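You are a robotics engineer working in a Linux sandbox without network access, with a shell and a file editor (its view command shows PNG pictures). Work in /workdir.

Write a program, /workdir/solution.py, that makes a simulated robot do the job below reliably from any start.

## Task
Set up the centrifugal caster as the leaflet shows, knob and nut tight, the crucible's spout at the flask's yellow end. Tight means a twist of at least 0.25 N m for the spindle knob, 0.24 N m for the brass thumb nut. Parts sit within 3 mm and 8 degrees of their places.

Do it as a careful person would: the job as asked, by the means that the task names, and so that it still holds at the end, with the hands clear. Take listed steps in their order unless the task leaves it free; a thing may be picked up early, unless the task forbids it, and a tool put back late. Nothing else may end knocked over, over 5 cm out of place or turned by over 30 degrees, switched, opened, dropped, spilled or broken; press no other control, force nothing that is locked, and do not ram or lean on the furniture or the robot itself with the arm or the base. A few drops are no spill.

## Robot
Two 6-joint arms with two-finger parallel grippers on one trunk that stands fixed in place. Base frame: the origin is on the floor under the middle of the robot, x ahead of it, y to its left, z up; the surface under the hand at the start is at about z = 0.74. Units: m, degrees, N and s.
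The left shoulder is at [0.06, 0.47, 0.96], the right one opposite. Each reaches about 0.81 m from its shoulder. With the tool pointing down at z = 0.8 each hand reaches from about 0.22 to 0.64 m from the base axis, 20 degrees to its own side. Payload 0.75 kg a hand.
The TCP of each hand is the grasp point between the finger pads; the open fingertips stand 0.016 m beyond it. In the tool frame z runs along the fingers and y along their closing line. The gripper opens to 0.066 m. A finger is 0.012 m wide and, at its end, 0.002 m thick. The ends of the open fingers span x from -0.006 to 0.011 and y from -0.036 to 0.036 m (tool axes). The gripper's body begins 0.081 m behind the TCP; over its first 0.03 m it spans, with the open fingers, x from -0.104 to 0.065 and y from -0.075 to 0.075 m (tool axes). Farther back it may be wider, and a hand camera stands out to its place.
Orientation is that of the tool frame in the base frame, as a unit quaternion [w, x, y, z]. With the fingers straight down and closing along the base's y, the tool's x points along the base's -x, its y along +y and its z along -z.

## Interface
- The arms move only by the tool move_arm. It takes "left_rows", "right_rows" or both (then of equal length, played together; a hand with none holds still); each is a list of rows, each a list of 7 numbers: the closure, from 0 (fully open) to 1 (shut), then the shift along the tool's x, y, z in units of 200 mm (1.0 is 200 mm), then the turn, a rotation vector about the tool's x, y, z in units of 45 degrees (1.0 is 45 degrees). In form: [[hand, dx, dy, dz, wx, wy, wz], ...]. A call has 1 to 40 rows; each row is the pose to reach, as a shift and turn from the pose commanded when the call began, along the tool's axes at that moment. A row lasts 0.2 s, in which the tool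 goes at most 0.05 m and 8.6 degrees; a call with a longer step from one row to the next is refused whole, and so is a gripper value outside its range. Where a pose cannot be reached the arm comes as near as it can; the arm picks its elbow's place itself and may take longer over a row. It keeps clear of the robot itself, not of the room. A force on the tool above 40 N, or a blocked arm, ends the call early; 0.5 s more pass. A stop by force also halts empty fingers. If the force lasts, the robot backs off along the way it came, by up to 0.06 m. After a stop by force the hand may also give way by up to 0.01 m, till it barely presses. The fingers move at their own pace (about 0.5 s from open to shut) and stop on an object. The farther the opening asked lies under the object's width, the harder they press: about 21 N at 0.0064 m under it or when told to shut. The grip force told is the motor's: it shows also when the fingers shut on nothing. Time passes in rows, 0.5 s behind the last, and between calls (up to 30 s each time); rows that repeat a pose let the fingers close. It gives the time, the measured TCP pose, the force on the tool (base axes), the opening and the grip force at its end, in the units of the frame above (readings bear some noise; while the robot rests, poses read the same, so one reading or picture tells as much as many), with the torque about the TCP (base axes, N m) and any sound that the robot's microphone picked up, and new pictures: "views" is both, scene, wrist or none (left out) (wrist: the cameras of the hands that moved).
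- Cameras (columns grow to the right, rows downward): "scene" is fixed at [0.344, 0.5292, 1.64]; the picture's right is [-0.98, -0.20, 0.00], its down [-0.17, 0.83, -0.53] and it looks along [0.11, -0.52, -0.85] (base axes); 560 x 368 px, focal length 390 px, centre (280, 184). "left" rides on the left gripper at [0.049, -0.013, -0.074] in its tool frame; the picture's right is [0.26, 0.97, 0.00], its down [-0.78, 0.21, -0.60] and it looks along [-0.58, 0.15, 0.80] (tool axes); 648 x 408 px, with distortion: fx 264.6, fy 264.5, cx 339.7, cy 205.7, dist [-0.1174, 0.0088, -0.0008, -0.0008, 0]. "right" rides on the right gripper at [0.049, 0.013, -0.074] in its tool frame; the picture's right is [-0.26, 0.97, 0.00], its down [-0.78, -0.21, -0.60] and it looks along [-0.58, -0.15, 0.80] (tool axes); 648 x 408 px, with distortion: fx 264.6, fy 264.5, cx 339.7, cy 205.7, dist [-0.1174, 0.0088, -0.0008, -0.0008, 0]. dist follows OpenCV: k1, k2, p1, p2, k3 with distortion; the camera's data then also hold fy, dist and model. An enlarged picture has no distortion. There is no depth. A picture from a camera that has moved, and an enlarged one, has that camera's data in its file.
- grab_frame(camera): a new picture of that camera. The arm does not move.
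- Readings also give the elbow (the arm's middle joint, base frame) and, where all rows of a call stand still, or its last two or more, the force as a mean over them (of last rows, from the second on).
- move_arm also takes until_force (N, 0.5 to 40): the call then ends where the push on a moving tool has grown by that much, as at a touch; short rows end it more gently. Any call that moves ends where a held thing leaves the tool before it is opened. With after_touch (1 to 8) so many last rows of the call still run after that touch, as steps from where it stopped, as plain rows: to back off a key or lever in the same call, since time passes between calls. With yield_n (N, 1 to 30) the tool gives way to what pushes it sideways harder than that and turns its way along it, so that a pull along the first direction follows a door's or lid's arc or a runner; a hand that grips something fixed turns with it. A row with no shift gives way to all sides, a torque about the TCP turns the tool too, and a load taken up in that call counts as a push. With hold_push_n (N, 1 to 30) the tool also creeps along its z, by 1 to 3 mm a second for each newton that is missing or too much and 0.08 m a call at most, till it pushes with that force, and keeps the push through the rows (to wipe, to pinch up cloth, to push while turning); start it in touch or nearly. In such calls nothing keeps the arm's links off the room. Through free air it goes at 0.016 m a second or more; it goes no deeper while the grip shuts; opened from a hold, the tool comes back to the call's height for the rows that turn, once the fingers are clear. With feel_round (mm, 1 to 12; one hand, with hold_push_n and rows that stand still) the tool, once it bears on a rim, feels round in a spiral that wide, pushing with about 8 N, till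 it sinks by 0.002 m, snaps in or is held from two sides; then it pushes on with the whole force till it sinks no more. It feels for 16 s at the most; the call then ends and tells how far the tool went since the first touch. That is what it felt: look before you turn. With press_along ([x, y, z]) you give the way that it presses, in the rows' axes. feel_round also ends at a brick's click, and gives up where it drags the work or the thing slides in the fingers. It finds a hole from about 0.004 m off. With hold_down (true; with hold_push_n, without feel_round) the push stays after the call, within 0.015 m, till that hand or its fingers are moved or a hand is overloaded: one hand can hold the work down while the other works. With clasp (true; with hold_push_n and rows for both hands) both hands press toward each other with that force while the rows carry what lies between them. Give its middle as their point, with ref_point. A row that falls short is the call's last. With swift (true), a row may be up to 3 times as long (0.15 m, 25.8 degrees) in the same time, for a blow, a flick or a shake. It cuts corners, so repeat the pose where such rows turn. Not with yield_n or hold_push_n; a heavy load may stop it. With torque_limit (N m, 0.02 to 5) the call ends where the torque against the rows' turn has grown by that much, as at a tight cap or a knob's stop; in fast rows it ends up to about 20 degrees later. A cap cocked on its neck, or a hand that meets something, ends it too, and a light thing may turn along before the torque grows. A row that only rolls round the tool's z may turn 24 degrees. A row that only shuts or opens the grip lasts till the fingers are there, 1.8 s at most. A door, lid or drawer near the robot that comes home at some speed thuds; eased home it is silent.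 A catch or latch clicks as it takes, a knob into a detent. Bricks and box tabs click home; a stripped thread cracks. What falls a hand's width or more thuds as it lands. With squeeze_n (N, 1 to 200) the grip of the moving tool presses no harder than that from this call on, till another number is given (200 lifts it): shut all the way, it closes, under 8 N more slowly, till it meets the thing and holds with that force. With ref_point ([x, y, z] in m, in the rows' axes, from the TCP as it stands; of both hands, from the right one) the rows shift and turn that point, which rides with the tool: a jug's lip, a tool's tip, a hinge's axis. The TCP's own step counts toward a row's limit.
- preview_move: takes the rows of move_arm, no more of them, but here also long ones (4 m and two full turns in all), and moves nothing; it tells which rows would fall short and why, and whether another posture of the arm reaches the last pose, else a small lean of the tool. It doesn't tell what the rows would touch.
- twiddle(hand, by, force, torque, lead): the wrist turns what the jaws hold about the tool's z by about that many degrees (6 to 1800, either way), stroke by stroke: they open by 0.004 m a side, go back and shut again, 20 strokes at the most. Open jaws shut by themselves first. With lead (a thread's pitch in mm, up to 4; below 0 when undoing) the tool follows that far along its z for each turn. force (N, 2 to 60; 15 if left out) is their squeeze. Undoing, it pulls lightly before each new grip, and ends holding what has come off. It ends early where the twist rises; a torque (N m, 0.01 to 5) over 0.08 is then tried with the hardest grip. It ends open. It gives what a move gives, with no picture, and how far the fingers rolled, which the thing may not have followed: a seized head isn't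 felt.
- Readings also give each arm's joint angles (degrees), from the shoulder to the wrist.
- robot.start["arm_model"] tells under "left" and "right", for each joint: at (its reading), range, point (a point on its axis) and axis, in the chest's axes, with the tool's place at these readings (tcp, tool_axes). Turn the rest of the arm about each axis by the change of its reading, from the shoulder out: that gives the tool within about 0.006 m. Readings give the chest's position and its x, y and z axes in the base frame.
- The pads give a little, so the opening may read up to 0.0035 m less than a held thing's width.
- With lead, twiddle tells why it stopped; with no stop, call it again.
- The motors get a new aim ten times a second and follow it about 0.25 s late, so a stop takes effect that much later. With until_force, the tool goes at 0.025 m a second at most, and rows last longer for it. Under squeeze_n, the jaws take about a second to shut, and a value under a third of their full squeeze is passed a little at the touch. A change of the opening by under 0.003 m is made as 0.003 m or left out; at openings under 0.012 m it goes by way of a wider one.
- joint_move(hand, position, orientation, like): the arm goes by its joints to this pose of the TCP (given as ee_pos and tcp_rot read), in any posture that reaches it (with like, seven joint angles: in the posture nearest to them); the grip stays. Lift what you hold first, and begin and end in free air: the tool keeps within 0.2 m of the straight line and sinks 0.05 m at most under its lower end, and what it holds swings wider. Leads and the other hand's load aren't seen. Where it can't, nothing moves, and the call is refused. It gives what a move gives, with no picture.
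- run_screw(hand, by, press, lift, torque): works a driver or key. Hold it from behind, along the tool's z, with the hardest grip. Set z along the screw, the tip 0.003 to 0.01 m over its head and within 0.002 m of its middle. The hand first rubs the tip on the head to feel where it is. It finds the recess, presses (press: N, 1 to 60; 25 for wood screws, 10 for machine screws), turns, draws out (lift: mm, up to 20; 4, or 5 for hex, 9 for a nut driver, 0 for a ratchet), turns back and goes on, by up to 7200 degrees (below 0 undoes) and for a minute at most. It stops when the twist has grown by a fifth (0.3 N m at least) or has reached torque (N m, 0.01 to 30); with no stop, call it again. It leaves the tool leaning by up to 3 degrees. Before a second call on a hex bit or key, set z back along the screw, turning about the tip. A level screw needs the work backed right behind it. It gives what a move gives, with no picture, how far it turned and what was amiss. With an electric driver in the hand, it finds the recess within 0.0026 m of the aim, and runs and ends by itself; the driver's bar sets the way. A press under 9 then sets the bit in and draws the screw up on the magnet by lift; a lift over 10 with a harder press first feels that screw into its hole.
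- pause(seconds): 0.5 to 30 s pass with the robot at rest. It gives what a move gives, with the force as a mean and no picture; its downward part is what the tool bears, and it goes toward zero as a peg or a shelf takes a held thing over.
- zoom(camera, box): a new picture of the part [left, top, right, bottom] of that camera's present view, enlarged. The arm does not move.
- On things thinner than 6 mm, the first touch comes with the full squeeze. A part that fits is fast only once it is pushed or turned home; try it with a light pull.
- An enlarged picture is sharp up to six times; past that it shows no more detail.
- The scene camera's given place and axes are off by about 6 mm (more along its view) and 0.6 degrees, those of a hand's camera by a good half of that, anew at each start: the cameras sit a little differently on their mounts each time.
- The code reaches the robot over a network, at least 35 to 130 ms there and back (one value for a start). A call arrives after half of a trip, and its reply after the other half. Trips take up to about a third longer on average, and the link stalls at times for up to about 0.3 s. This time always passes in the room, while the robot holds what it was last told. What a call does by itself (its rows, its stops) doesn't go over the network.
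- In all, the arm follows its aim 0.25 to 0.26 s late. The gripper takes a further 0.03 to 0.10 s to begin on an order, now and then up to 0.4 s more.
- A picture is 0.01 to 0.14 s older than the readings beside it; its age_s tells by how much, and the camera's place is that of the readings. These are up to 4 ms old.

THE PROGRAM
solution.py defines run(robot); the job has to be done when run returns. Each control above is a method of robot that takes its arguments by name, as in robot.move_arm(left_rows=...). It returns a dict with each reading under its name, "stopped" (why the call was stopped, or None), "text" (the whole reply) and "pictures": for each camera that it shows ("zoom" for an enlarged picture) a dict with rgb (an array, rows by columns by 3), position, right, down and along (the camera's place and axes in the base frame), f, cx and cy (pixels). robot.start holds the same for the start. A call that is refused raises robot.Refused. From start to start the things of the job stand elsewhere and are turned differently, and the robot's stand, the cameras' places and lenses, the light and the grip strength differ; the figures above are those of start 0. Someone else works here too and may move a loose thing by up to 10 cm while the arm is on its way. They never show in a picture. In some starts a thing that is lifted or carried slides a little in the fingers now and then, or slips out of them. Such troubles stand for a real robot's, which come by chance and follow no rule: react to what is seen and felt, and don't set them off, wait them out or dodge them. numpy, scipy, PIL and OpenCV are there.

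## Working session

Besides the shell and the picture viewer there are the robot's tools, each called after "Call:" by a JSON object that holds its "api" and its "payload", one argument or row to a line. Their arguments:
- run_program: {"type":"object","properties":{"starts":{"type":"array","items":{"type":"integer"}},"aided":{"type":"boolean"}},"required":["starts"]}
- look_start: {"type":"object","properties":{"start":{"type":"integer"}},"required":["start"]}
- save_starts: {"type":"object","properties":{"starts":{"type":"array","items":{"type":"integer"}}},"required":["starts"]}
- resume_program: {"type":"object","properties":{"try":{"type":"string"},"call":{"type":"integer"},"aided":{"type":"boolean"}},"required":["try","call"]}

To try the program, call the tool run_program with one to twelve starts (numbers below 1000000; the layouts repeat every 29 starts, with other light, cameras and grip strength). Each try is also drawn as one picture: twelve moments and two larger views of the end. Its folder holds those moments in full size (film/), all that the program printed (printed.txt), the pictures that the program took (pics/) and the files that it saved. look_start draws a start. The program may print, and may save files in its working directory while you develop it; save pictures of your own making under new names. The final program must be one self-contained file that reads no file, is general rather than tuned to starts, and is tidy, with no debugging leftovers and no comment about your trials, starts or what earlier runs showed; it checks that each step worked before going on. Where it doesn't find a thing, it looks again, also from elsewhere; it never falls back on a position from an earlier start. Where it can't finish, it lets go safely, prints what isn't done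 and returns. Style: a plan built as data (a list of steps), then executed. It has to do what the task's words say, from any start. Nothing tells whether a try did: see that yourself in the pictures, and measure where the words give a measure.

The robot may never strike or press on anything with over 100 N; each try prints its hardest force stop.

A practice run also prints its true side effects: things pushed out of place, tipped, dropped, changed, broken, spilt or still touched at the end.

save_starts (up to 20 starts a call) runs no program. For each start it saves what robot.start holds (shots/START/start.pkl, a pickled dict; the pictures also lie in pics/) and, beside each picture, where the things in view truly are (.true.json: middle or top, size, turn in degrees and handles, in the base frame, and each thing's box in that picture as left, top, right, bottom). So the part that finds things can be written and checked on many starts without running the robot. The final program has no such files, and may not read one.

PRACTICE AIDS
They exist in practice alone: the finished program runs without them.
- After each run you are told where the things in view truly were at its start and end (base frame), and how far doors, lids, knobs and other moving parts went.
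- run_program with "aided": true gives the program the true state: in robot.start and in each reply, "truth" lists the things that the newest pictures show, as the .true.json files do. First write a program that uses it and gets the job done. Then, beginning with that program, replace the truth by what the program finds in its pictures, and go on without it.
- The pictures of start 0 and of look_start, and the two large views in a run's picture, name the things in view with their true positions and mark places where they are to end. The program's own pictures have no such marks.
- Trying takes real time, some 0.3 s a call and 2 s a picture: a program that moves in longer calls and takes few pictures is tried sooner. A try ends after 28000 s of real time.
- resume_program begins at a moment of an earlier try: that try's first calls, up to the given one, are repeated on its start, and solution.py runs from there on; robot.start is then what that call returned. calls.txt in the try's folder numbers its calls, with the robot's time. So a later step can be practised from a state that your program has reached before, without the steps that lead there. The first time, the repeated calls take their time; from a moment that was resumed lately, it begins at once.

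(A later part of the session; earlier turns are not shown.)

```bash
cd /workdir && cat src/a_geom.py src/c_parts.py src/e_hand.py
```

```text
from collections import Counter, namedtuple
from contextlib import contextmanager, suppress
from functools import cached_property, lru_cache
from heapq import heappop, heappush
from itertools import dropwhile, islice, product, takewhile
from operator import itemgetter

import cv2
import numpy as np
from scipy.spatial import ConvexHull
from scipy.spatial.transform import Rotation

MM = 0.001
DEG = np.pi / 180
BENCH = 0.74
UP = np.array([0.0, 0.0, 1.0])


# ------------------------------------------------------------------ poses

def rx(a):
    c, s = np.cos(a), np.sin(a)
    return np.array([[1, 0, 0], [0, c, -s], [0, s, c]])


def ry(a):
    c, s = np.cos(a), np.sin(a)
    return np.array([[c, 0, s], [0, 1, 0], [-s, 0, c]])


def rz(a):
    c, s = np.cos(a), np.sin(a)
    return np.array([[c, -s, 0], [s, c, 0], [0, 0, 1]])


def turn(vector):
    return cv2.Rodrigues(np.asarray(vector, float))[0]


def rotvec(R):
    return Rotation.from_matrix(R).as_rotvec()


def pose(p=(0, 0, 0), R=None):
    T = np.eye(4)
    T[:3, 3] = p
    if R is not None:
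        T[:3, :3] = R
    return T


def inv(T):
    return pose(-T[:3, :3].T @ T[:3, 3], T[:3, :3].T)


def apply(T, points):
    return np.asarray(points) @ T[:3, :3].T + T[:3, 3]


def step(x):
    """The pose of a shift and a rotation vector."""
    return pose(x[:3], turn(x[3:]))


def between(A, B):
    """The shift and the rotation vector that lead from A to B, in A's axes."""
    D = inv(A) @ B
    return np.r_[D[:3, 3], rotvec(D[:3, :3])]


def raised(T, dz):
    return pose(UP * dz) @ T


def norm(v):
    return np.linalg.norm(v, axis=-1)


def unit(v):
    return v / np.maximum(norm(v), 1e-12)[..., None]


def wrap(a, period=2 * np.pi):
    return (a + period / 2) % period - period / 2


def yaw_of(T):
    return np.arctan2(T[1, 0], T[0, 0])


def tilt_of(T):
    return np.arccos(np.clip(T[2, 2], -1, 1))


# ------------------------------------------------------------------ the caster's parts and the gripper

def add_pin(shape, x, y, r, z0, z1):
    return shape.lathe([(r, z0), (r, z1 - 1.3), (r - 1, z1)], x, y, 16)


def base_shape():
    s = Shape(3)
    s.loft([oblong(e - 80, 80 - e, e - 70, 70 - e, z, 3 - 0.9 * e) for e, z in
            ((2.5, 0), (0.75, 0.75), (0, 2.5), (0, 7.5), (0.75, 9.25), (2.5, 10))], soft=range(6))
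    s.lathe([(62.1, 10), (60.8, 42.4), (60, 45), (48, 50)], soft=(1, 2, 3))
    s.spacing = 1.5
    s.lathe([(36, 50), (36, 62)], sides=32, soft=(0,))
    s.spacing = 1
    s.lathe([(5.5, 62), (5.5, 69), (5, 70.5)], sides=16, soft=(1, 2))
    for x, y, z in oblong(-67.5, 67.5, -57.5, 57.5, 11.2):
        s.mark(circle(3.8, z, x, y, 16))
    return add_pin(add_pin(s, 0, 0, 4.7, 69, 100), 24, 0, 3, 62, 71)


def arm_shape():
    s = Shape(3).box(-150, 182, -20, 20, 0, 12).box(177, 182, -20, 20, 12, 66)
    s.spacing = 1
    s.mark(circle(6.2, 12)).mark(circle(3.5, 12, 24, 0, 24))
    for x, y in ((52, 0), (84, 0), (142, 11), (142, -11)):
        add_pin(s, x, y, 3, 12, 19)
    return add_pin(s, -120, 0, 4, 12, 64.5)


def disc_shape(r, top, hole, sides=48, boss=0):
    s = Shape().lathe([(r, boss), (r, top)], sides=sides).mark(circle(hole, top))
    return s.lathe([(r / 2, 0), (r / 2, boss)], drawn=False) if boss else s


def carriage_shape():
    s = Shape().box(-31.8, 31.8, -24.8, 24.8, 0.3, 15.8)
    s.solids = []
    s.box(-31.8, 31.8, -24.8, 24.8, 0, 8, drawn=False)
    for a in (-1, 1):
        s.box(*sorted((a * 27.5, a * 31.8)), -24.8, 24.8, 0, 15.8, drawn=False)
        s.box(-31.8, 31.8, *sorted((a * 20.5, a * 24.8)), 0, 15.8, drawn=False)
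        s.mark(circle(3.6, 8.2, a * 16, 0, 20))
    return s.mark(oblong(-27.5, 27.5, -20.5, 20.5, 15.8)).mark(oblong(-27.2, 27.2, -20.2, 20.2, 8.2))


def cradle_shape():
    s = Shape().box(-20, 20, -9.6, 9.6, 0, 8, drawn=False)
    for a in (-1, 1):
        s.loft([[(x, a * y, z) for y, z in ((9.6, 0), (28, 0), (28, 24.3), (26, 24.3), (9.6, 8))]
                for x in (-20, 20)], crease=20)
        s.mark(circle(3.8, 8, 0, a * 11, 20))
        s.line((a * 20, -9.6, 8), (a * 20, 9.6, 8), UP, (a, 0, 0))
        s.line((a * 20, -9.6, 0), (a * 20, 9.6, 0), -UP, (a, 0, 0))
    seam = np.isclose(abs(s.edges[:, 1]), 9.6 * MM) & (s.edges[:, 2] < 7.99 * MM)
    s.edges = s.edges[~seam]
    return s


def crucible_shape():
    s = Shape().loft([oblong(e - 26, 26 - e, e - 19, 19 - e, z, 11.1 - e / 2) for e, z in
                      ((2.2, 0), (0, 4), (0, 32.6), (1.8, 34.6))], soft=range(4))
    s.mark(oblong(-20.7, 20.7, -13, 13, 34.7, 6)).mark(circle(3.6, 40, 0, 24.8, 16)[:, [2, 0, 1]], (1, 0, 0))
    return s.loft([circle(r, x, 0, 24.8, 24)[:, [2, 0, 1]] for r, x in ((8, 25), (8, 38), (5.9, 40))], soft=range(3))


def flask_shape():
    def ring(r, x):
        return circle(r, x, 0, 25, 48)[:, [2, 0, 1]]

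    s = Shape().loft([ring(25, -29.8), ring(25, 29.8)])
    for x in (-27.7, -20.5):
        for a, b in zip(ring(25.1, x), np.roll(ring(25.1, x), -1, 0)):
            outward = unit((a + b) / 2 - (x, 0, 25))
            s.line(a, b, outward, outward)
    return s.mark(ring(23.5, -29.8), (-1, 0, 0)).mark(ring(23.5, 29.8), (1, 0, 0))


@lru_cache(None)
def jaws_shape(gap):
    s = Shape()
    for a in (-1, 1):
        def at(x, y, z):
            return x, a * (gap / 2 + y), z

        s.loft([[at(x0, y0, z), at(x1, y0, z), at(x1, y1, z), at(x0, y1, z)] for x0, x1, y0, y1, z in
                ((-1.3, 8.7, 0, 1.4, 14.9), (-19, 17.9, 4.9, 23.7, -34))])
        for x in (-9.1, 8.4):
            s.line(at(2, 1.75, -2.4), at(x, 4.9, -34), (0, -a, 0), (0, -a, 0))
        s.loft([[at(x0, 5, z), at(x1, 5, z), at(x2, 10, z), at(x2, y, z), at(x0, y, z)] for x0, x1, x2, y, z in
                ((-19, 18, 19, 24, -34), (-22, 22, 28, 40, -46), (-26, 25, 33, 40, -66))], drawn=False)
    return s


def gripper_shape():
    s = Shape(10).box(-28, 28, -75, 75, -111, -68).box(-30, 30, -30, 30, -200, -111)
    return s.box(-120, -28, -25, 25, -135, -78).box(28, 65, -27, 27, -100, -72)


# tint: log brightness, red over green and green over blue, against the bench.
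# patch: middle, length and width of what has that tint, in mm. symmetry: like positions in a turn.
Kind = namedtuple("Kind", "shape tint patch symmetry mass")
GREEN, RED, YELLOW, BLUE = (-0.3, -0.21, 0.1), (-0.45, 0.7, 0.04), (0.0, 0.2, 0.85), (-0.55, -0.32, -0.35)
BLACK, GREY, WHITE = (-0.75, 0.0, -0.03), (-0.15, 0.0, -0.02), (0.4, 0.04, 0.05)
ROUND = 48
KINDS = {
    "base": Kind(base_shape(), GREEN, (0, 0, 20, 160, 140), 1, 0.0),
    "arm": Kind(arm_shape(), GREEN, (16, 0, 10, 332, 42), 1, 0.55),
    "collar": Kind(disc_shape(16, 10, 5.5), GREY, (0, 0, 8, 30, 30), ROUND, 0.05),
    "knob": Kind(disc_shape(21, 20, 5.3, 8, 6), BLACK, (0, 0, 16, 38, 38), 8, 0.03),
    "large weight": Kind(disc_shape(26, 12, 4.6), RED, (0, 0, 10, 46, 46), ROUND, 0.2),
    "small weight": Kind(disc_shape(20, 12, 4.6), RED, (0, 0, 10, 36, 36), ROUND, 0.12),
    "nut": Kind(disc_shape(15.5, 14, 4.3, 12, 4), YELLOW, (0, 0, 12, 28, 28), 12, 0.05),
    "carriage": Kind(carriage_shape(), BLACK, (0, 0, 10, 64, 50), 2, 0.05),
    "cradle": Kind(cradle_shape(), BLUE, (0, 0, 14, 40, 56), 2, 0.05),
    "crucible": Kind(crucible_shape(), WHITE, (2, 0, 32, 54, 38), 1, 0.05),
    "flask": Kind(flask_shape(), YELLOW, (-24, 0, 45, 9, 44), 1, 0.2),
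}
GRIPPER, FOREARM_SHAPE = gripper_shape(), Shape(20).box(-250, 25, -30, 30, -28, 28)
FLASK_REST = Shape(8).box(-35, 35, -36, 36, 0, 12)
LEAFLET = Shape(15).loft([[(-4, y, 0), (195, y, 0), (165, y, 275), (134, y, 275)] for y in (-222, 222)])


# ------------------------------------------------------------------ the robot's arms

UPPER_ARM, FOREARM, HAND, KINK = 0.3059, 0.3, 0.1997, 11.31 * DEG
JOINT_RANGE = np.array([[-170, -100, 28.5, -150, 10, -173], [170, 69.5, 170, 150, 124, 173]]) * DEG
FLANGE = np.array([[0, 0, 1.0], [0, 1, 0], [-1, 0, 0]])
DOWN = np.diag([-1.0, 1, -1])
WIDEST = 0.066
TRUNK_FRONT, TRUNK_TOP = 0.178, 0.847
SHOULDER_TORQUE = 12.0
OUTERMOST = np.vstack([oblong(-15, 15, -75, 75, -81), oblong(0, 59, -25, 25, -80), oblong(-24, 24, -56, 56, -45),
                       oblong(-104, 30, -25, 25, -105), oblong(-30, 30, -25, 25, -150)]) * MM


class Trouble(Exception):
    """Something did not go as planned."""


def chain(shoulder, q):
    """The tool's pose at these joint angles, and a point on each joint's axis with that axis."""
    R0 = rz(q[0])
    elbow = shoulder + R0 @ ry(q[1] + KINK) @ UP * UPPER_ARM
    R2 = R0 @ ry(q[1] + q[2] - np.pi / 2)
    wrist = elbow + R2[:, 0] * FOREARM
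    R4 = R2 @ rx(q[3]) @ ry(q[4])
    T = pose(wrist + R4[:, 0] * HAND, R4 @ rx(q[5]) @ FLANGE)
    return T, [shoulder, shoulder, elbow, wrist, wrist, wrist], [UP, R0[:, 1], R0[:, 1], R2[:, 0], R4[:, 1], R4[:, 0]]


def jacobian(shoulder, q):
    """How the tool shifts and turns, in its own axes, with each joint."""
    T, points, axes = chain(shoulder, q)
    return np.c_[np.cross(axes, T[:3, 3] - points) @ T[:3, :3], axes @ T[:3, :3]].T


def wrist_of(T):
    return T[:3, 3] - HAND * T[:3, 2]


def joints_for(shoulder, T):
    w = wrist_of(T) - shoulder
    d = np.clip(norm(w), 0.05, UPPER_ARM + FOREARM - 1e-4)
    waist = np.arctan2(w[1], w[0])
    lift = np.arctan2(norm(w[:2]), w[2]) - np.arccos((UPPER_ARM ** 2 + d * d - FOREARM ** 2) / (2 * UPPER_ARM * d))
    bend = np.pi - np.arccos((UPPER_ARM ** 2 + FOREARM ** 2 - d * d) / (2 * UPPER_ARM * FOREARM))
    M = (rz(waist) @ ry(lift + bend - np.pi / 2)).T @ T[:3, :3] @ FLANGE.T
    return np.array([waist, lift - KINK, bend + KINK, np.arctan2(M[1, 0], -M[2, 0]),
                     np.arccos(np.clip(M[0, 0], -1, 1)), np.arctan2(M[0, 1], M[0, 2])])


def tool_turn(heading=0.0, lean=0.0, cant=0.0):
    """Fingers down, then leaned so that they point toward a heading, and canted to one side."""
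    return rz(heading) @ rx(cant) @ ry(-lean) @ DOWN


class Errors:
    """What the pictures have told about the readings: offsets of the six joints and a shift in the
    room, as a Gaussian process over the posture, the load and the time."""

    def __init__(self):
        self.states, self.slopes, self.values, self.noises = np.zeros((0, 8)), [], [], []
        self.weights = np.zeros((0, 9))
        self.count = 0

    @staticmethod
    def kernel(a, b):
        apart = a[:, None] - b
        near = np.exp(-0.5 * (norm(apart[..., :6])[..., None] / (20 * DEG)) ** 2)
        lately = 0.6 ** abs(apart[..., 7:])
        load = (a[:, None, 6:7] * b[:, 6:7]) * np.array([0, 1, 1, 0.5, 0.5, 0])
        joints = 3 ** 2 + 1.2 ** 2 * np.exp(-0.5 * (apart[..., :6] / (35 * DEG)) ** 2) + 0.2 ** 2 * near + 4 * load
        shift = np.array([15, 15, 3]) ** 2 + 0.7 ** 2 * near + 0.5 ** 2 * lately
        return np.concatenate([(joints + 0.1 ** 2 * lately) * DEG ** 2, shift * MM ** 2], -1)

    def at(self, q, load):
        return (self.kernel(np.r_[q, load, self.count][None], self.states)[0] * self.weights).sum(0)

    def learn(self, q, load, slope, value, noise):
        self.count += 1
        self.states = np.vstack([self.states, np.r_[q, load, self.count]])[-60:]
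        self.slopes, self.values, self.noises = (
            (old + [new])[-60:] for old, new in ((self.slopes, slope), (self.values, value), (self.noises, noise)))
        J, n = np.array(self.slopes), len(self.states)
        K = np.einsum("aik,abk,bjk->aibj", J, self.kernel(self.states, self.states), J, optimize=True)
        K[np.arange(n), :, np.arange(n)] += self.noises
        solved = np.linalg.solve(K.reshape(6 * n, 6 * n), np.ravel(self.values))
        self.weights = np.einsum("aik,ai->ak", J, solved.reshape(n, 6))


class Hand:
    """An arm with its gripper and camera. Poses given to it and taken from it are true ones."""

    def __init__(self, robot, side):
        self.robot, self.side = robot, side
        self.sign = 1 if side == "left" else -1
        self.shoulder = np.array([0.06, 0.47 * self.sign, 0.96])
        self.flip = np.array([-self.sign, 1, 1, -self.sign, 1, -self.sign])
        self.errors, self.held, self.grasp, self.load, self.opening = Errors(), None, None, 0.0, WIDEST
        self.extra_sag, self.extra_rub, self.strength = np.zeros(6), np.zeros(6), SHOULDER_TORQUE
        self.read(robot.start)
        self.aim, self.aim_known = self.q, False
        self.lens = robot.start["pictures"][side]
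        self.told_mount = self.mount = inv(self.read_pose(self.q)) @ camera_pose(self.lens)
        self.home = pose((0.28, 0.42 * self.sign, 1.06), DOWN)

    def read_pose(self, q):
        return chain(self.shoulder, q)[0]

    def true_pose(self, q):
        error = self.errors.at(q, self.load)
        return pose(error[6:]) @ self.read_pose(q + error[:6])

    def readings_for(self, T):
        q = joints_for(self.shoulder, T)
        for _ in range(3):
            error = self.errors.at(q, self.load)
            q = joints_for(self.shoulder, pose(-error[6:]) @ T) - error[:6]
        return q

    @property
    def T(self):
        return self.true_pose(self.q)

    def read(self, reply):
        self.reply = reply
        self.gap = reply[self.side + "_finger_gap"]
        self.q = np.delete(reply[self.side + "_joint angles"], 2) * DEG * self.flip
        turned = Rotation.from_quat(np.roll(reply[self.side + "_tcp_rot"], -1)).as_matrix()
        self.sharpen(pose(reply[self.side + "_ee_pos"], turned), 0.04 * DEG)

    def sharpen(self, T, doubt):
        """Bring the joint readings into line with a reading of the tool's pose."""
        weights = 1 / slack(0.12, 0.12, 0.06, 0.06)
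        J = jacobian(self.shoulder, self.q) * weights[:, None]
        miss = between(self.read_pose(self.q), T) * weights
        self.q = self.q + np.linalg.solve(J.T @ J + np.eye(6) / doubt ** 2, J.T @ miss)

    def learn(self, T, covariance):
        """Take in that a picture shows the tool at T."""
        error = self.errors.at(self.q, self.load)
        for _ in range(2):
            guess = pose(error[6:]) @ self.read_pose(self.q + error[:6])
            slope = np.c_[jacobian(self.shoulder, self.q + error[:6]), np.r_[guess[:3, :3].T, np.zeros((3, 3))]]
            miss = between(guess, T)
            value = miss + slope @ error
            spread = np.r_[[(2 * DEG) ** 2] * 6, [(5 * MM) ** 2] * 3][:, None] * slope.T
            error = error + spread @ np.linalg.solve(slope @ spread + covariance, miss)
        self.errors.learn(self.q, self.load, slope, value, covariance)

    def lag(self, q, way):
        """How far the soft joints stay from their aim when they come from below (1) or above (-1)."""
        T, points, axes = chain(self.shoulder, q)
        sinks = -np.cross(axes, T[:3, 3] - points)[:, 2]
        out = norm((points[3] - self.shoulder)[:2])
        sag = sinks * (np.array([0, 0, 0.8, 2.2, 2.0, 0]) + self.load * np.array([0, 2.1, 3.5, 9, 9, 0]))
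        sag[1] += 3.1 * out
        rub = np.array([0.14, 0.55 + 0.47 * sag[1], 0.45, 0.15, 0.2, 0.2])
        return (sag - way * rub) * DEG + self.extra_sag - way * self.extra_rub

    def send(self, aims, openings=None, **options):
        """Play these joint aims, one a row."""
        rows, last = [], self.aim
        for aim, opening in zip(aims, openings or [self.opening] * len(aims)):
            x = between(self.read_pose(last), self.read_pose(aim))
            count = int(max(norm(x[:3]) / 0.047, norm(x[3:]) / (8.2 * DEG))) + 1
            rows += [(last + (aim - last) * k / count, opening) for k in range(1, count + 1)]
            last = aim
        for first in range(0, len(rows), 40):
            part, origin = rows[first:first + 40], self.read_pose(self.aim)
            options[self.side + "_rows"] = [
                np.r_[1 - opening / WIDEST, between(origin, self.read_pose(aim)) / slack(200, 200, 45, 45)].tolist()
                for aim, opening in part]
            self.read(self.robot.move_arm(**options))
            self.aim, self.opening = part[-1]
            if self.reply["stopped"]:
                self.aim, self.aim_known = self.q, False
                raise Trouble(f"the {self.side} arm stopped: {self.reply['stopped']}")

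    def jump(self, q):
        """Go by the joints, after which the motors' aim is known exactly."""
        T = self.read_pose(q)
        self.read(self.robot.joint_move(
            hand=self.side, position=T[:3, 3].tolist(), like=np.insert(q * self.flip / DEG, 2, 0).tolist(),
            orientation=np.roll(Rotation.from_matrix(T[:3, :3]).as_quat(), 1).tolist()))
        self.aim, self.aim_known = q, True

    def leads(self, path):
        """The aims that lead the joints through these readings, and the way that each goes last."""
        way, aims = np.zeros(6), []
        for last, q in zip([self.q] + path, path):
            way = np.clip(way + (q - last) / (0.08 * DEG), -1, 1)
            aims.append(np.clip(q - self.lag(q, way), *JOINT_RANGE))
        return aims, way

    def lead(self, path, trust=0.0):
        """Go through these readings, one a row, and ease off so that the joints stay where they are.
        In free air, `trust` is the share of the miss that is allowed for from then on."""
        aims, way = self.leads(path)
        self.send(aims + [aims[-1], np.clip(path[-1] - self.lag(path[-1], 0), *JOINT_RANGE)])
        miss = trust * np.clip(self.q - path[-1], -0.6 * DEG, 0.6 * DEG)
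        miss[1] *= way[1] > 0 or self.lifts(self.q, self.load)
        self.extra_sag += miss
        self.extra_rub[1] -= miss[1] * way[1]

    def follow(self, poses, free=True):
        self.lead([self.readings_for(T) for T in poses], 0.3 * free)
        if free and norm(self.T[:3, 3] - poses[-1][:3, 3]) > 0.015:
            raise Trouble(f"the {self.side} hand was held up")

    def line(self, T, pace=0.02):
        """Poses from here to T, with the wrist on a straight line."""
        start = self.T
        x = between(start, T)
        count = int(max(norm(x[:3]) / pace, norm(x[3:]) / (6 * DEG))) + 1
        return [pose(wrist_of(start) * (1 - t) + wrist_of(T) * t, start[:3, :3] @ turn(x[3:] * t)) @ pose(UP * HAND)
                for t in np.arange(1, count + 1) / count]

    def go(self, T, across=5 * MM, height=6 * MM, pace=0.02, tries=5):
        """Go straight to T and correct till the tool is within these distances of it."""
        for _ in range(tries):
            goal = self.eased(T)
            miss = self.T[:3, 3] - goal[:3, 3]
            if norm(miss[:2]) < across and abs(miss[2]) < height and norm(between(self.T, goal)[3:]) < 1.2 * DEG:
                break
            self.follow(self.line(goal, pace))

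    def lever(self, point):
        """How a point of the tool moves in the room with each joint."""
        T, points, axes = chain(self.shoulder, self.q + self.errors.at(self.q, self.load)[:6])
        return np.cross(axes, apply(T, point) - points).T

    def trim(self, point, goal):
        """Turn the wrist till the shoulder alone would bring a point of the tool down on the goal."""
        for _ in range(6):
            lever = self.lever(point)
            change = np.r_[0, 0, 0, np.linalg.solve(lever[:, [1, 3, 4]], goal - apply(self.T, point))[1:], 0]
            if norm(lever @ change) < 0.35 * MM:
                break
            self.lead([self.q + np.clip(change, -1.2 * DEG, 1.2 * DEG)], 0.5)

    def sink(self, point, z):
        """Lower a point of the tool to this height by the shoulder alone, whose lag then moves nothing aside."""
        drop = apply(self.T, point)[2] - z
        change = np.eye(6)[1] * max(drop, 0) / -self.lever(point)[2, 1]
        self.lead(list(np.linspace(self.q, self.q + change, int(abs(drop) / (2.5 * MM)) + 2)[1:]))

    def effort(self, q, load):
        """The share of its strength that the shoulder needs to lift the arm with a load."""
        T, points, _ = chain(self.shoulder, q)
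        out = ([points[2], points[3], T[:3, 3]] - self.shoulder) @ rz(q[0])[:, 0]
        return out @ (9.5, 8.0, 3.5 + 9.81 * load) / self.strength

    def lifts(self, q, load):
        return self.effort(q, load) < 0.96

    def eased(self, T):
        """T, tilted about the held part as far as it takes to spare the shoulder a lift that is beyond it."""
        if not self.held or self.lifts(self.q, self.load):
            return T
        pivot, axis = (T @ self.held.T)[:3, 3], rz(self.q[0])[:, 1]
        options = [pose(pivot, turn(axis * angle * DEG)) @ pose(-pivot) @ T for angle in np.arange(0, 4.1, 0.25)]
        return next((A for A in options if self.readings_for(A)[1] > self.q[1] - 0.05 * DEG), options[-1])

    def rise(self, height, pace=0.02):
        self.follow(self.line(raised(self.T, height), pace), free=False)

    def grip(self, opening):
        if opening != self.opening:
            self.send([self.aim], [opening])

    def holds(self):
        return self.gap > max(self.grasp.width - 6 * MM, 0.5 * MM)

    def empty(self):
        self.held.T, self.held.held = self.T @ self.held.T, False
        self.held, self.load = None, 0.0

    def strain(self, T, load=0.0, lifting=False):
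        """How awkward a pose is; infinite where it is out of reach or the load cannot be lifted from it."""
        if norm(wrist_of(T) - self.shoulder) > 0.63:
            return np.inf
        q = self.readings_for(T)
        if (q < JOINT_RANGE[0] + 3 * DEG).any() or (q > JOINT_RANGE[1] - 3 * DEG).any():
            return np.inf
        room, effort = self.trunk_room(q), self.effort(q, load)
        if room < 4 * MM or lifting and effort > 0.965:
            return np.inf
        q = q / DEG
        return (max(0, 60 - q[2]) / 18) ** 2 + (max(0, 40 - q[4]) / 20) ** 2 + (q[3] / 70) ** 2 + (q[5] / 130) ** 2 \
            + max(0, 2 - room / 0.008) ** 2 + (25 if lifting else 8) * max(0, effort - 0.88)

    def trunk_room(self, q):
        x, _, z = apply(self.read_pose(q), OUTERMOST).T
        return np.maximum(x - TRUNK_FRONT, z - TRUNK_TOP).min()

    def calibrate(self):
        """Find where the camera sits from where it shows the open fingers."""
        self.grip(WIDEST)
        jaws, here = self.jaws(), np.eye(4)
        picture = self.picture(oblong(0, 0, -0.036, 0.036, 0.01), 0.012)
        snap(picture, here, jaws, [pose(self.mount[:3, 2] * d * MM) for d in range(-15, 16, 3)], (), 0.012)
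        for reach in (25, 10):
            fit([picture], here, slack(), {jaws: slack(5, 5, 0.07, 0.07)}, reach=reach)
        if jaws.support > 0.65:
            self.mount = inv(jaws.T) @ self.mount
        return jaws.support > 0.65

    def jaws(self):
        return Body("jaws", np.eye(4), True, jaws_shape(round(self.gap / MM, 1)))

    def picture(self, points=None, margin=0.0):
        """A picture of the whole view, or enlarged so that it holds these points of the tool frame."""
        if points is None:
            data = self.robot.grab_frame(camera=self.side)["pictures"][self.side]
        else:
            X = apply(inv(self.mount), points)
            X = np.concatenate([X + (a, b, 0) for a in (-margin, margin) for b in (-margin, margin)])
            flat = np.clip(X[:, :2] / np.maximum(X[:, 2:], 0.01), (-1.5, -1), (1.5, 1))
            r2, (k1, k2) = (flat ** 2).sum(1, keepdims=True), self.lens["dist"][:2]
            uv = flat * (1 + k1 * r2 + k2 * r2 ** 2) * self.lens["f"] + (self.lens["cx"], self.lens["cy"])
            whole = np.array(self.lens["rgb"].shape[1::-1])
            size = whole * np.clip((np.ptp(uv, axis=0) / whole).max(), 1 / 6, 0.9)
            corner = np.clip((uv.min(0) + uv.max(0) - size) / 2, 0, whole - size)
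            box = np.r_[corner, corner + size].astype(int).tolist()
            data = self.robot.zoom(camera=self.side, box=box)["pictures"]["zoom"]
        self.sharpen(camera_pose(data) @ inv(self.told_mount), 0.1 * DEG)
        return Picture(data, self.mount)
```

```bash
cd /workdir && cat src/f_find.py src/g_place.py
```

```text
# ------------------------------------------------------------------ finding things on the bench

CELL = 2.5 * MM
GRID = np.stack(np.meshgrid(np.arange(0.1, 0.85, CELL), np.arange(-0.65, 0.65, CELL), indexing="ij"), -1)
TINT = np.array([[1 / 3, 1 / 3, 1 / 3], [1, -1, 0], [0, 1, -1]], np.float32)


def flattened(T, z=BENCH):
    return pose((T[0, 3], T[1, 3], z), rz(yaw_of(T)))


def covered(picture, carrier, bodies):
    """The pixels that these bodies take up, and a little more."""
    mask = np.zeros(picture.rgb.shape[:2], np.uint8)
    for body in bodies:
        for solid in body.shape.solids:
            corners = apply(in_camera(picture, carrier, body), solid.corners)
            if corners[:, 2].max() > 0.02:
                cv2.fillConvexPoly(mask, cv2.convexHull(picture.project(corners).astype(np.int32)), 1)
    return cv2.dilate(mask, np.ones((5, 5), np.uint8)) > 0


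def likeness(tints, tint):
    leeway = np.array([0.28, 0.05 + 0.25 * abs(tint[1]), 0.05 + 0.25 * abs(tint[2])], np.float32)
    return np.exp(-0.5 * (((tints - np.float32(tint)) / leeway) ** 2).sum(-1))


class PlanView:
    """A picture laid out on the bench as tints, without what the `known` bodies take up."""

    def __init__(self, picture, carrier, known):
        camera = carrier @ picture.mount
        self.eye = camera[:3, 3]
        points = apply(inv(camera), np.dstack([GRID, np.full(GRID.shape[:2], BENCH)]))
        uv = picture.project(points).astype(np.float32)
        free = cv2.remap(np.uint8(~covered(picture, carrier, known)), uv, None, cv2.INTER_NEAREST) > 0
        self.seen = free & picture.shows(uv) & (norm(GRID - self.eye[:2]) < 1.5 * (self.eye[2] - BENCH))
        tints = cv2.remap(picture.tone, uv, None, cv2.INTER_LINEAR) @ TINT.T
        plain = self.seen & (norm(tints[..., 1:]) < 0.15) & (tints[..., 0] > 4.4)
        self.bench = np.median(tints[plain], 0) if plain.any() else np.float32([5, 0, 0])
        self.tints = (tints - self.bench) * self.seen[..., None]
        around = cv2.medianBlur(np.uint8((self.tints[..., 0] * 100 + 128).clip(0, 255)), 41) / 100 - 1.28
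        self.odd = 1 - np.exp(-((self.tints[..., 0] - around) / 0.1) ** 2 - (norm(self.tints[..., 1:]) / 0.1) ** 2)

    def guesses(self, kind, most=4):
        """For each patch that has the tint and size of this kind, the poses that would explain it."""
        middle, (length, width) = np.array(kind.patch[:3]) * MM, np.array(kind.patch[3:]) * MM
        nearer = 1 - middle[2] / (self.eye[2] - BENCH)
        like = np.float32(likeness(self.tints, kind.tint) * self.odd - 0.25) * self.seen
        count = int(np.ceil((120 if length > 0.2 else 36) / kind.symmetry))
        yaws = np.arange(count) * 2 * np.pi / kind.symmetry / count
        half = int((np.hypot(length, width) / 2 + 0.02) / CELL / nearer)
        cells = np.stack(np.mgrid[-half:half + 1, -half:half + 1], -1) * CELL * nearer
        scores = []
        for yaw in yaws:
            out = (abs(cells @ rz(yaw)[:2, :2]) - (length / 2, width / 2)).max(-1)
            inner, ring = out <= 0, (out > 3 * MM) & (out < 14 * MM)
            scores.append(cv2.filter2D(like, -1, np.float32(inner / inner.sum() - ring / ring.sum())))
        best = np.max(scores, 0)
        for _ in range(most):
            cell = np.unravel_index(best.argmax(), best.shape)
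            if best[cell] < 0.15:
                return
            spot = np.r_[self.eye[:2] + (GRID[cell] - self.eye[:2]) * nearer, BENCH + middle[2]]
            yield [pose(spot, rz(yaw)) @ pose(-middle) for yaw, score in zip(yaws, scores)
                   if score[cell] > 0.75 * best[cell]]
            best[norm(GRID - GRID[cell]) < 0.02 + width / 2] = 0


def snap(picture, carrier, body, poses, screens, reach):
    """Give the body the best of these poses, shifted by up to `reach` onto the picture's edges."""
    best, camera = (-1.0, poses[0]), carrier @ picture.mount
    for body.T in poses:
        points, uv, normal = outline(picture, carrier, body, screens, 120)
        if len(points) > 15:
            scale = picture.f / np.median(apply(in_camera(picture, carrier, body), points)[:, 2])
            shift, score = best_shift(picture, uv, normal, reach * scale, max(1, round(1.4 * MM * scale)))
            axes = picture.mount if body.held else camera
            if score > best[0]:
                best = score, pose(axes[:3, :2] @ shift / scale) @ body.T
    body.T = best[1]
    return best[0]


def share_seen(picture, carrier, body, screens):
    eye = inv(in_camera(picture, carrier, body))[:3, 3]
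    facing = body.shape.facing(eye)[:, :3]
    whole = (~body.shape.hides(eye, facing, -0.15 * MM)).sum()
    return len(outline(picture, carrier, body, screens, len(facing))[0]) / max(whole, 1)


def pin_contrast(picture, hand, T):
    """How uneven the picture is on the hub where a base at T would have its drive pin."""
    pin, hub, spindle = (covered(picture, hand.T, [Body("pin", T, shape=add_pin(Shape(), *sizes))])
                         for sizes in ((24, 0, 3.5, 62, 71), (0, 0, 32, 60.7, 62), (0, 0, 7.5, 62, 102)))
    tones = picture.blurred(1.0).mean(2)[pin & hub & ~spindle & ~covered(picture, hand.T, [hand.jaws()])]
    return tones.std() + 0.01 if len(tones) > 0.3 * pin.sum() else np.nan


def leaflet_in(pictures, camera, base):
    """The upright sheet behind the base whose outline the pictures show best: its score and pose."""
    maps = np.max([picture.edge_maps(1) for picture in pictures], 0)
    corners = np.array([(0, -210, 3), (0, 210, 3), (132, 210, 265), (132, -210, 265)]) * MM
    sides = np.linspace(corners, np.roll(corners, -1, 0), 20, axis=1)
    spots = base.T[:3, 3] + np.mgrid[0.07:0.36:0.005, -0.3:0.3:0.005, 0:1].reshape(3, -1).T
    results = []
    for yaw in np.arange(-30, 31, 1.5) * DEG:
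        uv = pictures[-1].project(apply(inv(camera), spots[:, None, None] + sides @ rz(yaw).T))
        du, dv = np.moveaxis(uv[:, :, -1:] - uv[:, :, :1], -1, 0)
        shown = pictures[-1].shows(uv)
        u, v = np.moveaxis((uv + 0.5).astype(int) * shown[..., None], -1, 0)
        scores = (maps[np.round(np.arctan2(du, -dv) * 8 / np.pi).astype(int) % 8, v, u] * shown).mean((1, 2))
        results.append((scores.max(), pose(spots[scores.argmax()], rz(yaw))))
    return max(results, key=itemgetter(0))


# ------------------------------------------------------------------ what is where

FLASK_ON_REST = 6 * MM
VIEWS = [(0.36, 0.10), (0.22, 0.12), (0.47, 0.15), (0.52, 0.30), (0.36, 0.32), (0.22, 0.33),
         (0.29, 0.02), (0.42, 0.23), (0.29, 0.22), (0.56, 0.42), (0.42, 0.45)]


def resting_height(body):
    return BENCH + FLASK_ON_REST * (body.name == "flask")


class Workplace:
    """The two hands and all that they have seen."""

    def __init__(self, robot):
        self.robot, self.hands = robot, [Hand(robot, side) for side in ("left", "right")]
        self.base, self.rotor, self.rest, self.leaflet, self.loose = None, None, None, None, []
        self.oriented, self.lost = set(), []

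    def things(self):
        return [body for body in [self.base, self.rotor, self.rest, self.leaflet] + self.loose
                if body and not body.held]

    def screens(self, hand):
        return [hand.jaws()] + [hand.held] * bool(hand.held) + self.things()

    def miss(self, part, hand):
        """Take in that a part is no longer where it was thought to be."""
        if part.held:
            hand.empty()
        self.loose.remove(part)
        self.lost.append(part)

    # -------------------------------------------------------------- moving clear of things

    def gap_around(self, T, shape, skip=None, far=0.02):
        """The room between a shape at T and the things."""
        skin = apply(T, shape.skin)
        low, high = skin.min(0), skin.max(0)
        for thing in self.things():
            theirs, their_low, their_high = thing.extent()
            if thing is not skip and max(*(low - their_high), *(their_low - high)) < far:
                far = thing.shape.distance(apply(inv(thing.T), skin), far)
                far = shape.distance(apply(inv(T), theirs), far)
        return far

    def headroom(self, points):
        """The room over the bench and over low things that may stand beside the parts."""
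        return (points[:, 2] - BENCH - 0.045 * (abs(points[:, 1] - self.base.T[1, 3]) > 0.41)).min()

    def clearance(self, hand, T, opening, skip=None):
        """The room around the fingers, and around the rest of the gripper and the forearm."""
        fingers = self.gap_around(T, jaws_shape(round(opening / MM)), skip)
        q = joints_for(hand.shoulder, T)
        forearm = self.gap_around(pose(wrist_of(T), rz(q[0]) @ ry(q[1] + q[2] - np.pi / 2)), FOREARM_SHAPE)
        return fingers, min(self.gap_around(T, GRIPPER, skip), forearm, self.headroom(apply(T, GRIPPER.skin)))

    def crossing(self, hand, start, goal):
        """Poses from one to the other that are in reach, turning either way round, or None."""
        spin = Rotation.from_matrix(goal[:3, :3] @ start[:3, :3].T).as_quat()
        short = wrap(2 * np.arctan2(spin[2], spin[3]))
        for angle in (short, short - np.copysign(2 * np.pi, short)):
            rest = rotvec((rz(angle) @ start[:3, :3]).T @ goal[:3, :3])
            count = int(max(norm(wrist_of(goal) - wrist_of(start)) / 0.03, (abs(angle) + norm(rest)) / (6 * DEG))) + 2
            poses = [pose(wrist_of(start) * (1 - t) + wrist_of(goal) * t, rz(angle * t) @ start[:3, :3] @ turn(rest * t))
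                     @ pose(UP * HAND) for t in np.linspace(0, 1, count)]
            path = np.array([hand.readings_for(T) for T in poses])
            if (abs(np.clip(path, *JOINT_RANGE) - path)[1:, 3:] == 0).all() and abs(np.diff(path, axis=0)).max() < 1:
                return poses
        if not hand.held:
            first, last = hand.readings_for(start), hand.readings_for(goal)
            return [hand.true_pose(q) for q in np.linspace(first, last, int(abs(last - first).max() / (5 * DEG)) + 2)]

    def passes(self, hand, T, room):
        jaws = jaws_shape(round(hand.gap / MM))
        if min(*self.clearance(hand, T, hand.gap), self.headroom(apply(T, jaws.corners))) < room \
                or hand.trunk_room(hand.readings_for(T)) < 4 * MM:
            return False
        if not hand.held:
            return True
        skin = apply(T @ hand.held.T, hand.held.shape.skin)
        return min(self.gap_around(T @ hand.held.T, hand.held.shape), self.headroom(skin),
                   np.maximum(skin[:, 0] - TRUNK_FRONT, skin[:, 2] - TRUNK_TOP).min() + 0.01) >= room

    def travel(self, hand, goal):
        """Up, across at the lowest height that clears everything, and down to the goal."""
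        for other in self.hands:
            if other is not hand and goal is not hand.home and norm((other.T - other.home)[:3, 3]) > 0.06:
                self.travel(other, other.home)
        start = hand.T
        for height in np.arange(min(start[2, 3], goal[2, 3]), 1.12, 0.02):
            ends = [raised(T, max(0, height - T[2, 3])) for T in (start, goal)]
            poses = self.crossing(hand, *ends)
            if poses and (not self.base or all(self.passes(hand, T, 0.016) for T in poses)):
                down = np.linspace(ends[1][2, 3] - goal[2, 3], 0, int((ends[1][2, 3] - goal[2, 3]) / 0.02) + 2)
                if hand.held:
                    hand.follow(hand.line(ends[0]))
                hand.follow(hand.line(ends[0], 0.03) + poses + [raised(goal, dz) for dz in down])
                return
        raise Trouble(f"the {hand.side} hand has no clear way")

    # -------------------------------------------------------------- looking

    def measure(self, hand, picture, free, reach, start=None):
        """Fit the bodies and the hand's pose to a picture; keep the result if the first body fits."""
        bodies, before = list(free), [body.T for body in free]
        carrier, covariance = fit([picture], hand.T, slack(8, 8, 2.5, 2.5), free, self.screens(hand), reach, start)
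        if bodies[0].support < 0.55 or bodies[0].seen < 40:
            for body, body.T in zip(bodies, before):
                pass
            return False
        hand.learn(carrier, 6 * covariance[:6, :6] + np.diag(slack(0.1, 0.1, 0.05, 0.05) ** 2))
        change = covariance[6:, :6] @ np.linalg.solve(covariance[:6, :6], between(carrier, hand.T))
        for body, x in zip(bodies, change.reshape(-1, 6)):
            body.T = body.T @ step(x)
        return True

    def look(self, hand, free, doubt, focus=None):
        """Look closely at the first of these bodies, which may seem off by `doubt`, and at what is held."""
        target = next(iter(free))
        focus = apply(target.T, target.shape.corners) if focus is None else focus
        points = apply(inv(hand.T), focus)
        if hand.held:
            near = apply(hand.held.T, hand.held.shape.skin)
            points = np.vstack([points, near[norm(near) < 0.07]])
        picture = hand.picture(points, doubt + 3 * MM)
        if hand.held:
            self.find_held(hand, picture)
        expected, middle = target.T, focus.mean(0)
        ray = middle - (hand.T @ hand.mount)[:3, 3]
        start = None
        if doubt > 3 * MM:
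            spins = (0,) if target.kind.symmetry == ROUND or doubt < 8 * MM else (-4 * DEG, 0, 4 * DEG)
            depths = np.linspace(-doubt, doubt, 2 * int(doubt / norm(ray) * 25) + 3) * 0.7
            snap(picture, hand.T, target, [pose(middle + unit(ray) * depth, rz(spin)) @ pose(-middle) @ expected
                                           for depth, spin in product(depths, spins)], self.screens(hand), doubt)
            start, target.T = expected @ inv(target.T) @ hand.T, expected
        return self.measure(hand, picture, free, 3.5 * MM * picture.f / norm(ray), start)

    def find_held(self, hand, picture):
        """Measure how the part sits in the fingers, where it may have slid or swung."""
        part, screens = hand.held, self.screens(hand)
        if not hand.holds():
            raise Trouble(f"the {part.name} is not in the fingers")
        before, results = part.T, []
        for swings in (None, (0,), (-6, -3, 3, 6), (-24, -18, -12, 12, 18, 24)):
            if swings:
                snap(picture, hand.T, part, [pose(PAD, ry(a * DEG)) @ pose(-PAD) @ before for a in swings],
                     screens, 8 * MM)
            for reach in (20, 8):
                fit([picture], hand.T, slack(), {part: slack(2, 2, 3, 3 * (part.kind.symmetry < ROUND))},
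                    screens, reach)
            results.append((part.support, part.T))
            if part.support > 0.75:
                break
        part.support, part.T = max(results, key=itemgetter(0))
        if part.support < 0.4:
            part.T = before
            raise Trouble(f"the {part.name} does not show in the fingers")

    def sight(self, hand, part, doubt, focus=None):
        """Look closely at a part that lies on the bench."""
        return self.look(hand, {part: slack(15, 0.2, 0.1, 8 * (part.kind.symmetry < ROUND))}, doubt, focus)

    # -------------------------------------------------------------- searching

    def search(self, hand, picture, name):
        """The thing of this name that the picture shows and a closer look confirms, or None."""
        screens, kind, found = self.screens(hand), KINDS[name], []
        view = PlanView(picture, hand.T, [body for body in screens if body is not self.rest])
        if self.base:
            view.seen &= (abs(GRID - self.base.T[:2, 3] + (0.1, 0)) < (0.38, 0.45)).all(-1)
        for poses in view.guesses(kind, 8):
            body = Body(name, poses[0])
            score = snap(picture, hand.T, body, [raised(T, resting_height(body) - BENCH) for T in poses], screens, 0.01)
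            if score > (0.25 if kind.tint == GREEN else 0.42) and share_seen(picture, hand.T, body, screens) > 0.6:
                found.append((score, body))
        for _, body in sorted(found, key=lambda guess: -guess[0])[:3]:
            close = hand.picture(apply(inv(hand.T) @ body.T, body.shape.corners), 0.012)
            if self.confirm(hand, close, body, screens, view.bench):
                return body, close
        return None, None

    def confirm(self, hand, picture, body, screens, bench):
        """Whether the body, or the body turned end for end, has the picture's edges and its own tint."""
        middle = pose(np.array([body.kind.patch[0], 0, 0]) * MM * (body.name != "flask"))
        turns = (0, np.pi) if body.kind.symmetry == 1 else (0,)
        guess, results = body.T, []
        for angle in turns:
            snap(picture, hand.T, body, [guess @ middle @ pose(R=rz(angle + a * DEG)) @ inv(middle)
                                         for a in (-6, -3, -1.5, 0, 1.5, 3, 6)], screens, 0.012)
            for reach in (14, 7):
                fit([picture], hand.T, slack(), {body: slack(8, 8, 3, 4)}, screens, reach)
            results.append((body.support, body.T))
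        body.support, body.T = max(results, key=itemgetter(0))
        x, y, z, length, width = np.array(body.kind.patch) * MM
        spots = [(x + a * length, y + b * width, z) for a, b in product(np.linspace(-0.42, 0.42, 8), repeat=2)]
        uv = picture.project(apply(in_camera(picture, hand.T, body), spots))
        u, v = uv[picture.shows(uv)].astype(int).T
        tinted = (likeness(picture.tone[v, u] @ TINT.T - bench, body.kind.tint) > 0.2).sum() > 0.25 * len(spots)
        lies = abs(body.T[2, 3] - resting_height(body)) < (0.025 if self.base else 0.07) and tilt_of(body.T) < 12 * DEG
        return body.support > 0.6 and tinted and lies

    def orient(self, hand, picture):
        """Set the hand's readings right by the caster's base, where the picture shows it."""
        if hand in self.oriented:
            if share_seen(picture, hand.T, self.base, self.screens(hand)) > 0.5:
                self.look(hand, {self.base: slack()}, 0.015)
            return
        known = self.base, self.rest, self.loose
        self.base, self.rest, self.loose = None, None, []
        seen, close = self.search(hand, picture, "base")
        self.base, self.rest, self.loose = known
        if seen and not self.base:
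            ends = [seen.T, seen.T @ pose(R=rz(np.pi))]
            hub = hand.picture(apply(inv(hand.T) @ seen.T, circle(36, 66) * MM))
            contrasts = np.array([pin_contrast(hub, hand, T) for T in ends])
            if contrasts.max() > 2 * contrasts.min():
                seen.T = ends[contrasts.argmax()]
                level = flattened(seen.T) @ inv(seen.T) @ hand.T
                self.base = Body("base", flattened(pose(wrist_of(hand.T) - wrist_of(level)) @ seen.T))
        if seen and self.base:
            ends = round(wrap(yaw_of(self.base.T) - yaw_of(seen.T)) / np.pi)
            start = self.base.T @ inv(seen.T @ pose(R=rz(ends * np.pi))) @ hand.T
            if self.measure(hand, close, {self.base: slack()}, 6, start):
                self.oriented.add(hand)

    def survey(self, names, near=None):
        """Look from one place after another till these things are found. Gives what is still missing."""
        names = list(names)
        views = [(hand, pose((x, y * hand.sign, 1.02), DOWN)) for part in (VIEWS[:3], VIEWS[3:6], VIEWS[6:])
                 for hand in self.hands for x, y in part]
        if near is not None:
            views.sort(key=lambda view: norm(view[1][:2, 3] + (0.08, 0) - near[:2]))
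        for hand, view in views:
            if not names and hand in self.oriented:
                continue
            hand.grip(WIDEST)
            self.travel(hand, view)
            if hand.mount is hand.told_mount and not hand.calibrate():
                continue
            picture = hand.picture()
            self.orient(hand, picture)
            for name in list(names) * (hand in self.oriented):
                body, _ = self.search(hand, picture, name)
                if body:
                    eye = (hand.T @ hand.mount)[:3, 3]
                    ray = body.T[:3, 3] - eye
                    body.T = pose(eye + ray * (resting_height(body) - eye[2]) / ray[2], rz(yaw_of(body.T)))
                    if self.gap_around(body.T, body.shape, self.rest) > -5 * MM:
                        self.loose.append(body)
                        names.remove(name)
                        if name == "flask" and not self.rest:
                            self.rest = Body("rest", flattened(body.T), shape=FLASK_REST)
        return names

    def find_leaflet(self):
        """Find the leaflet's stand with the scene camera, which the known things set right."""
        scene = self.robot.start["pictures"]["scene"]
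        camera, pictures = camera_pose(scene), [Picture(scene)]
        for hand in self.hands:
            self.travel(hand, hand.home)
            picture = Picture(self.robot.grab_frame(camera="scene")["pictures"]["scene"])
            _, uv, normal = map(np.vstack, zip(*[outline(picture, camera, body, (), 80) for body in self.things()]))
            picture.centre = picture.centre + best_shift(picture, uv, normal, 16, 1)[0]
            pictures.append(picture)
        score, T = leaflet_in(pictures, camera, self.base)
        if score < 0.25:
            raise Trouble("the leaflet is not to be seen")
        self.leaflet = Body("leaflet", T, shape=LEAFLET)
```

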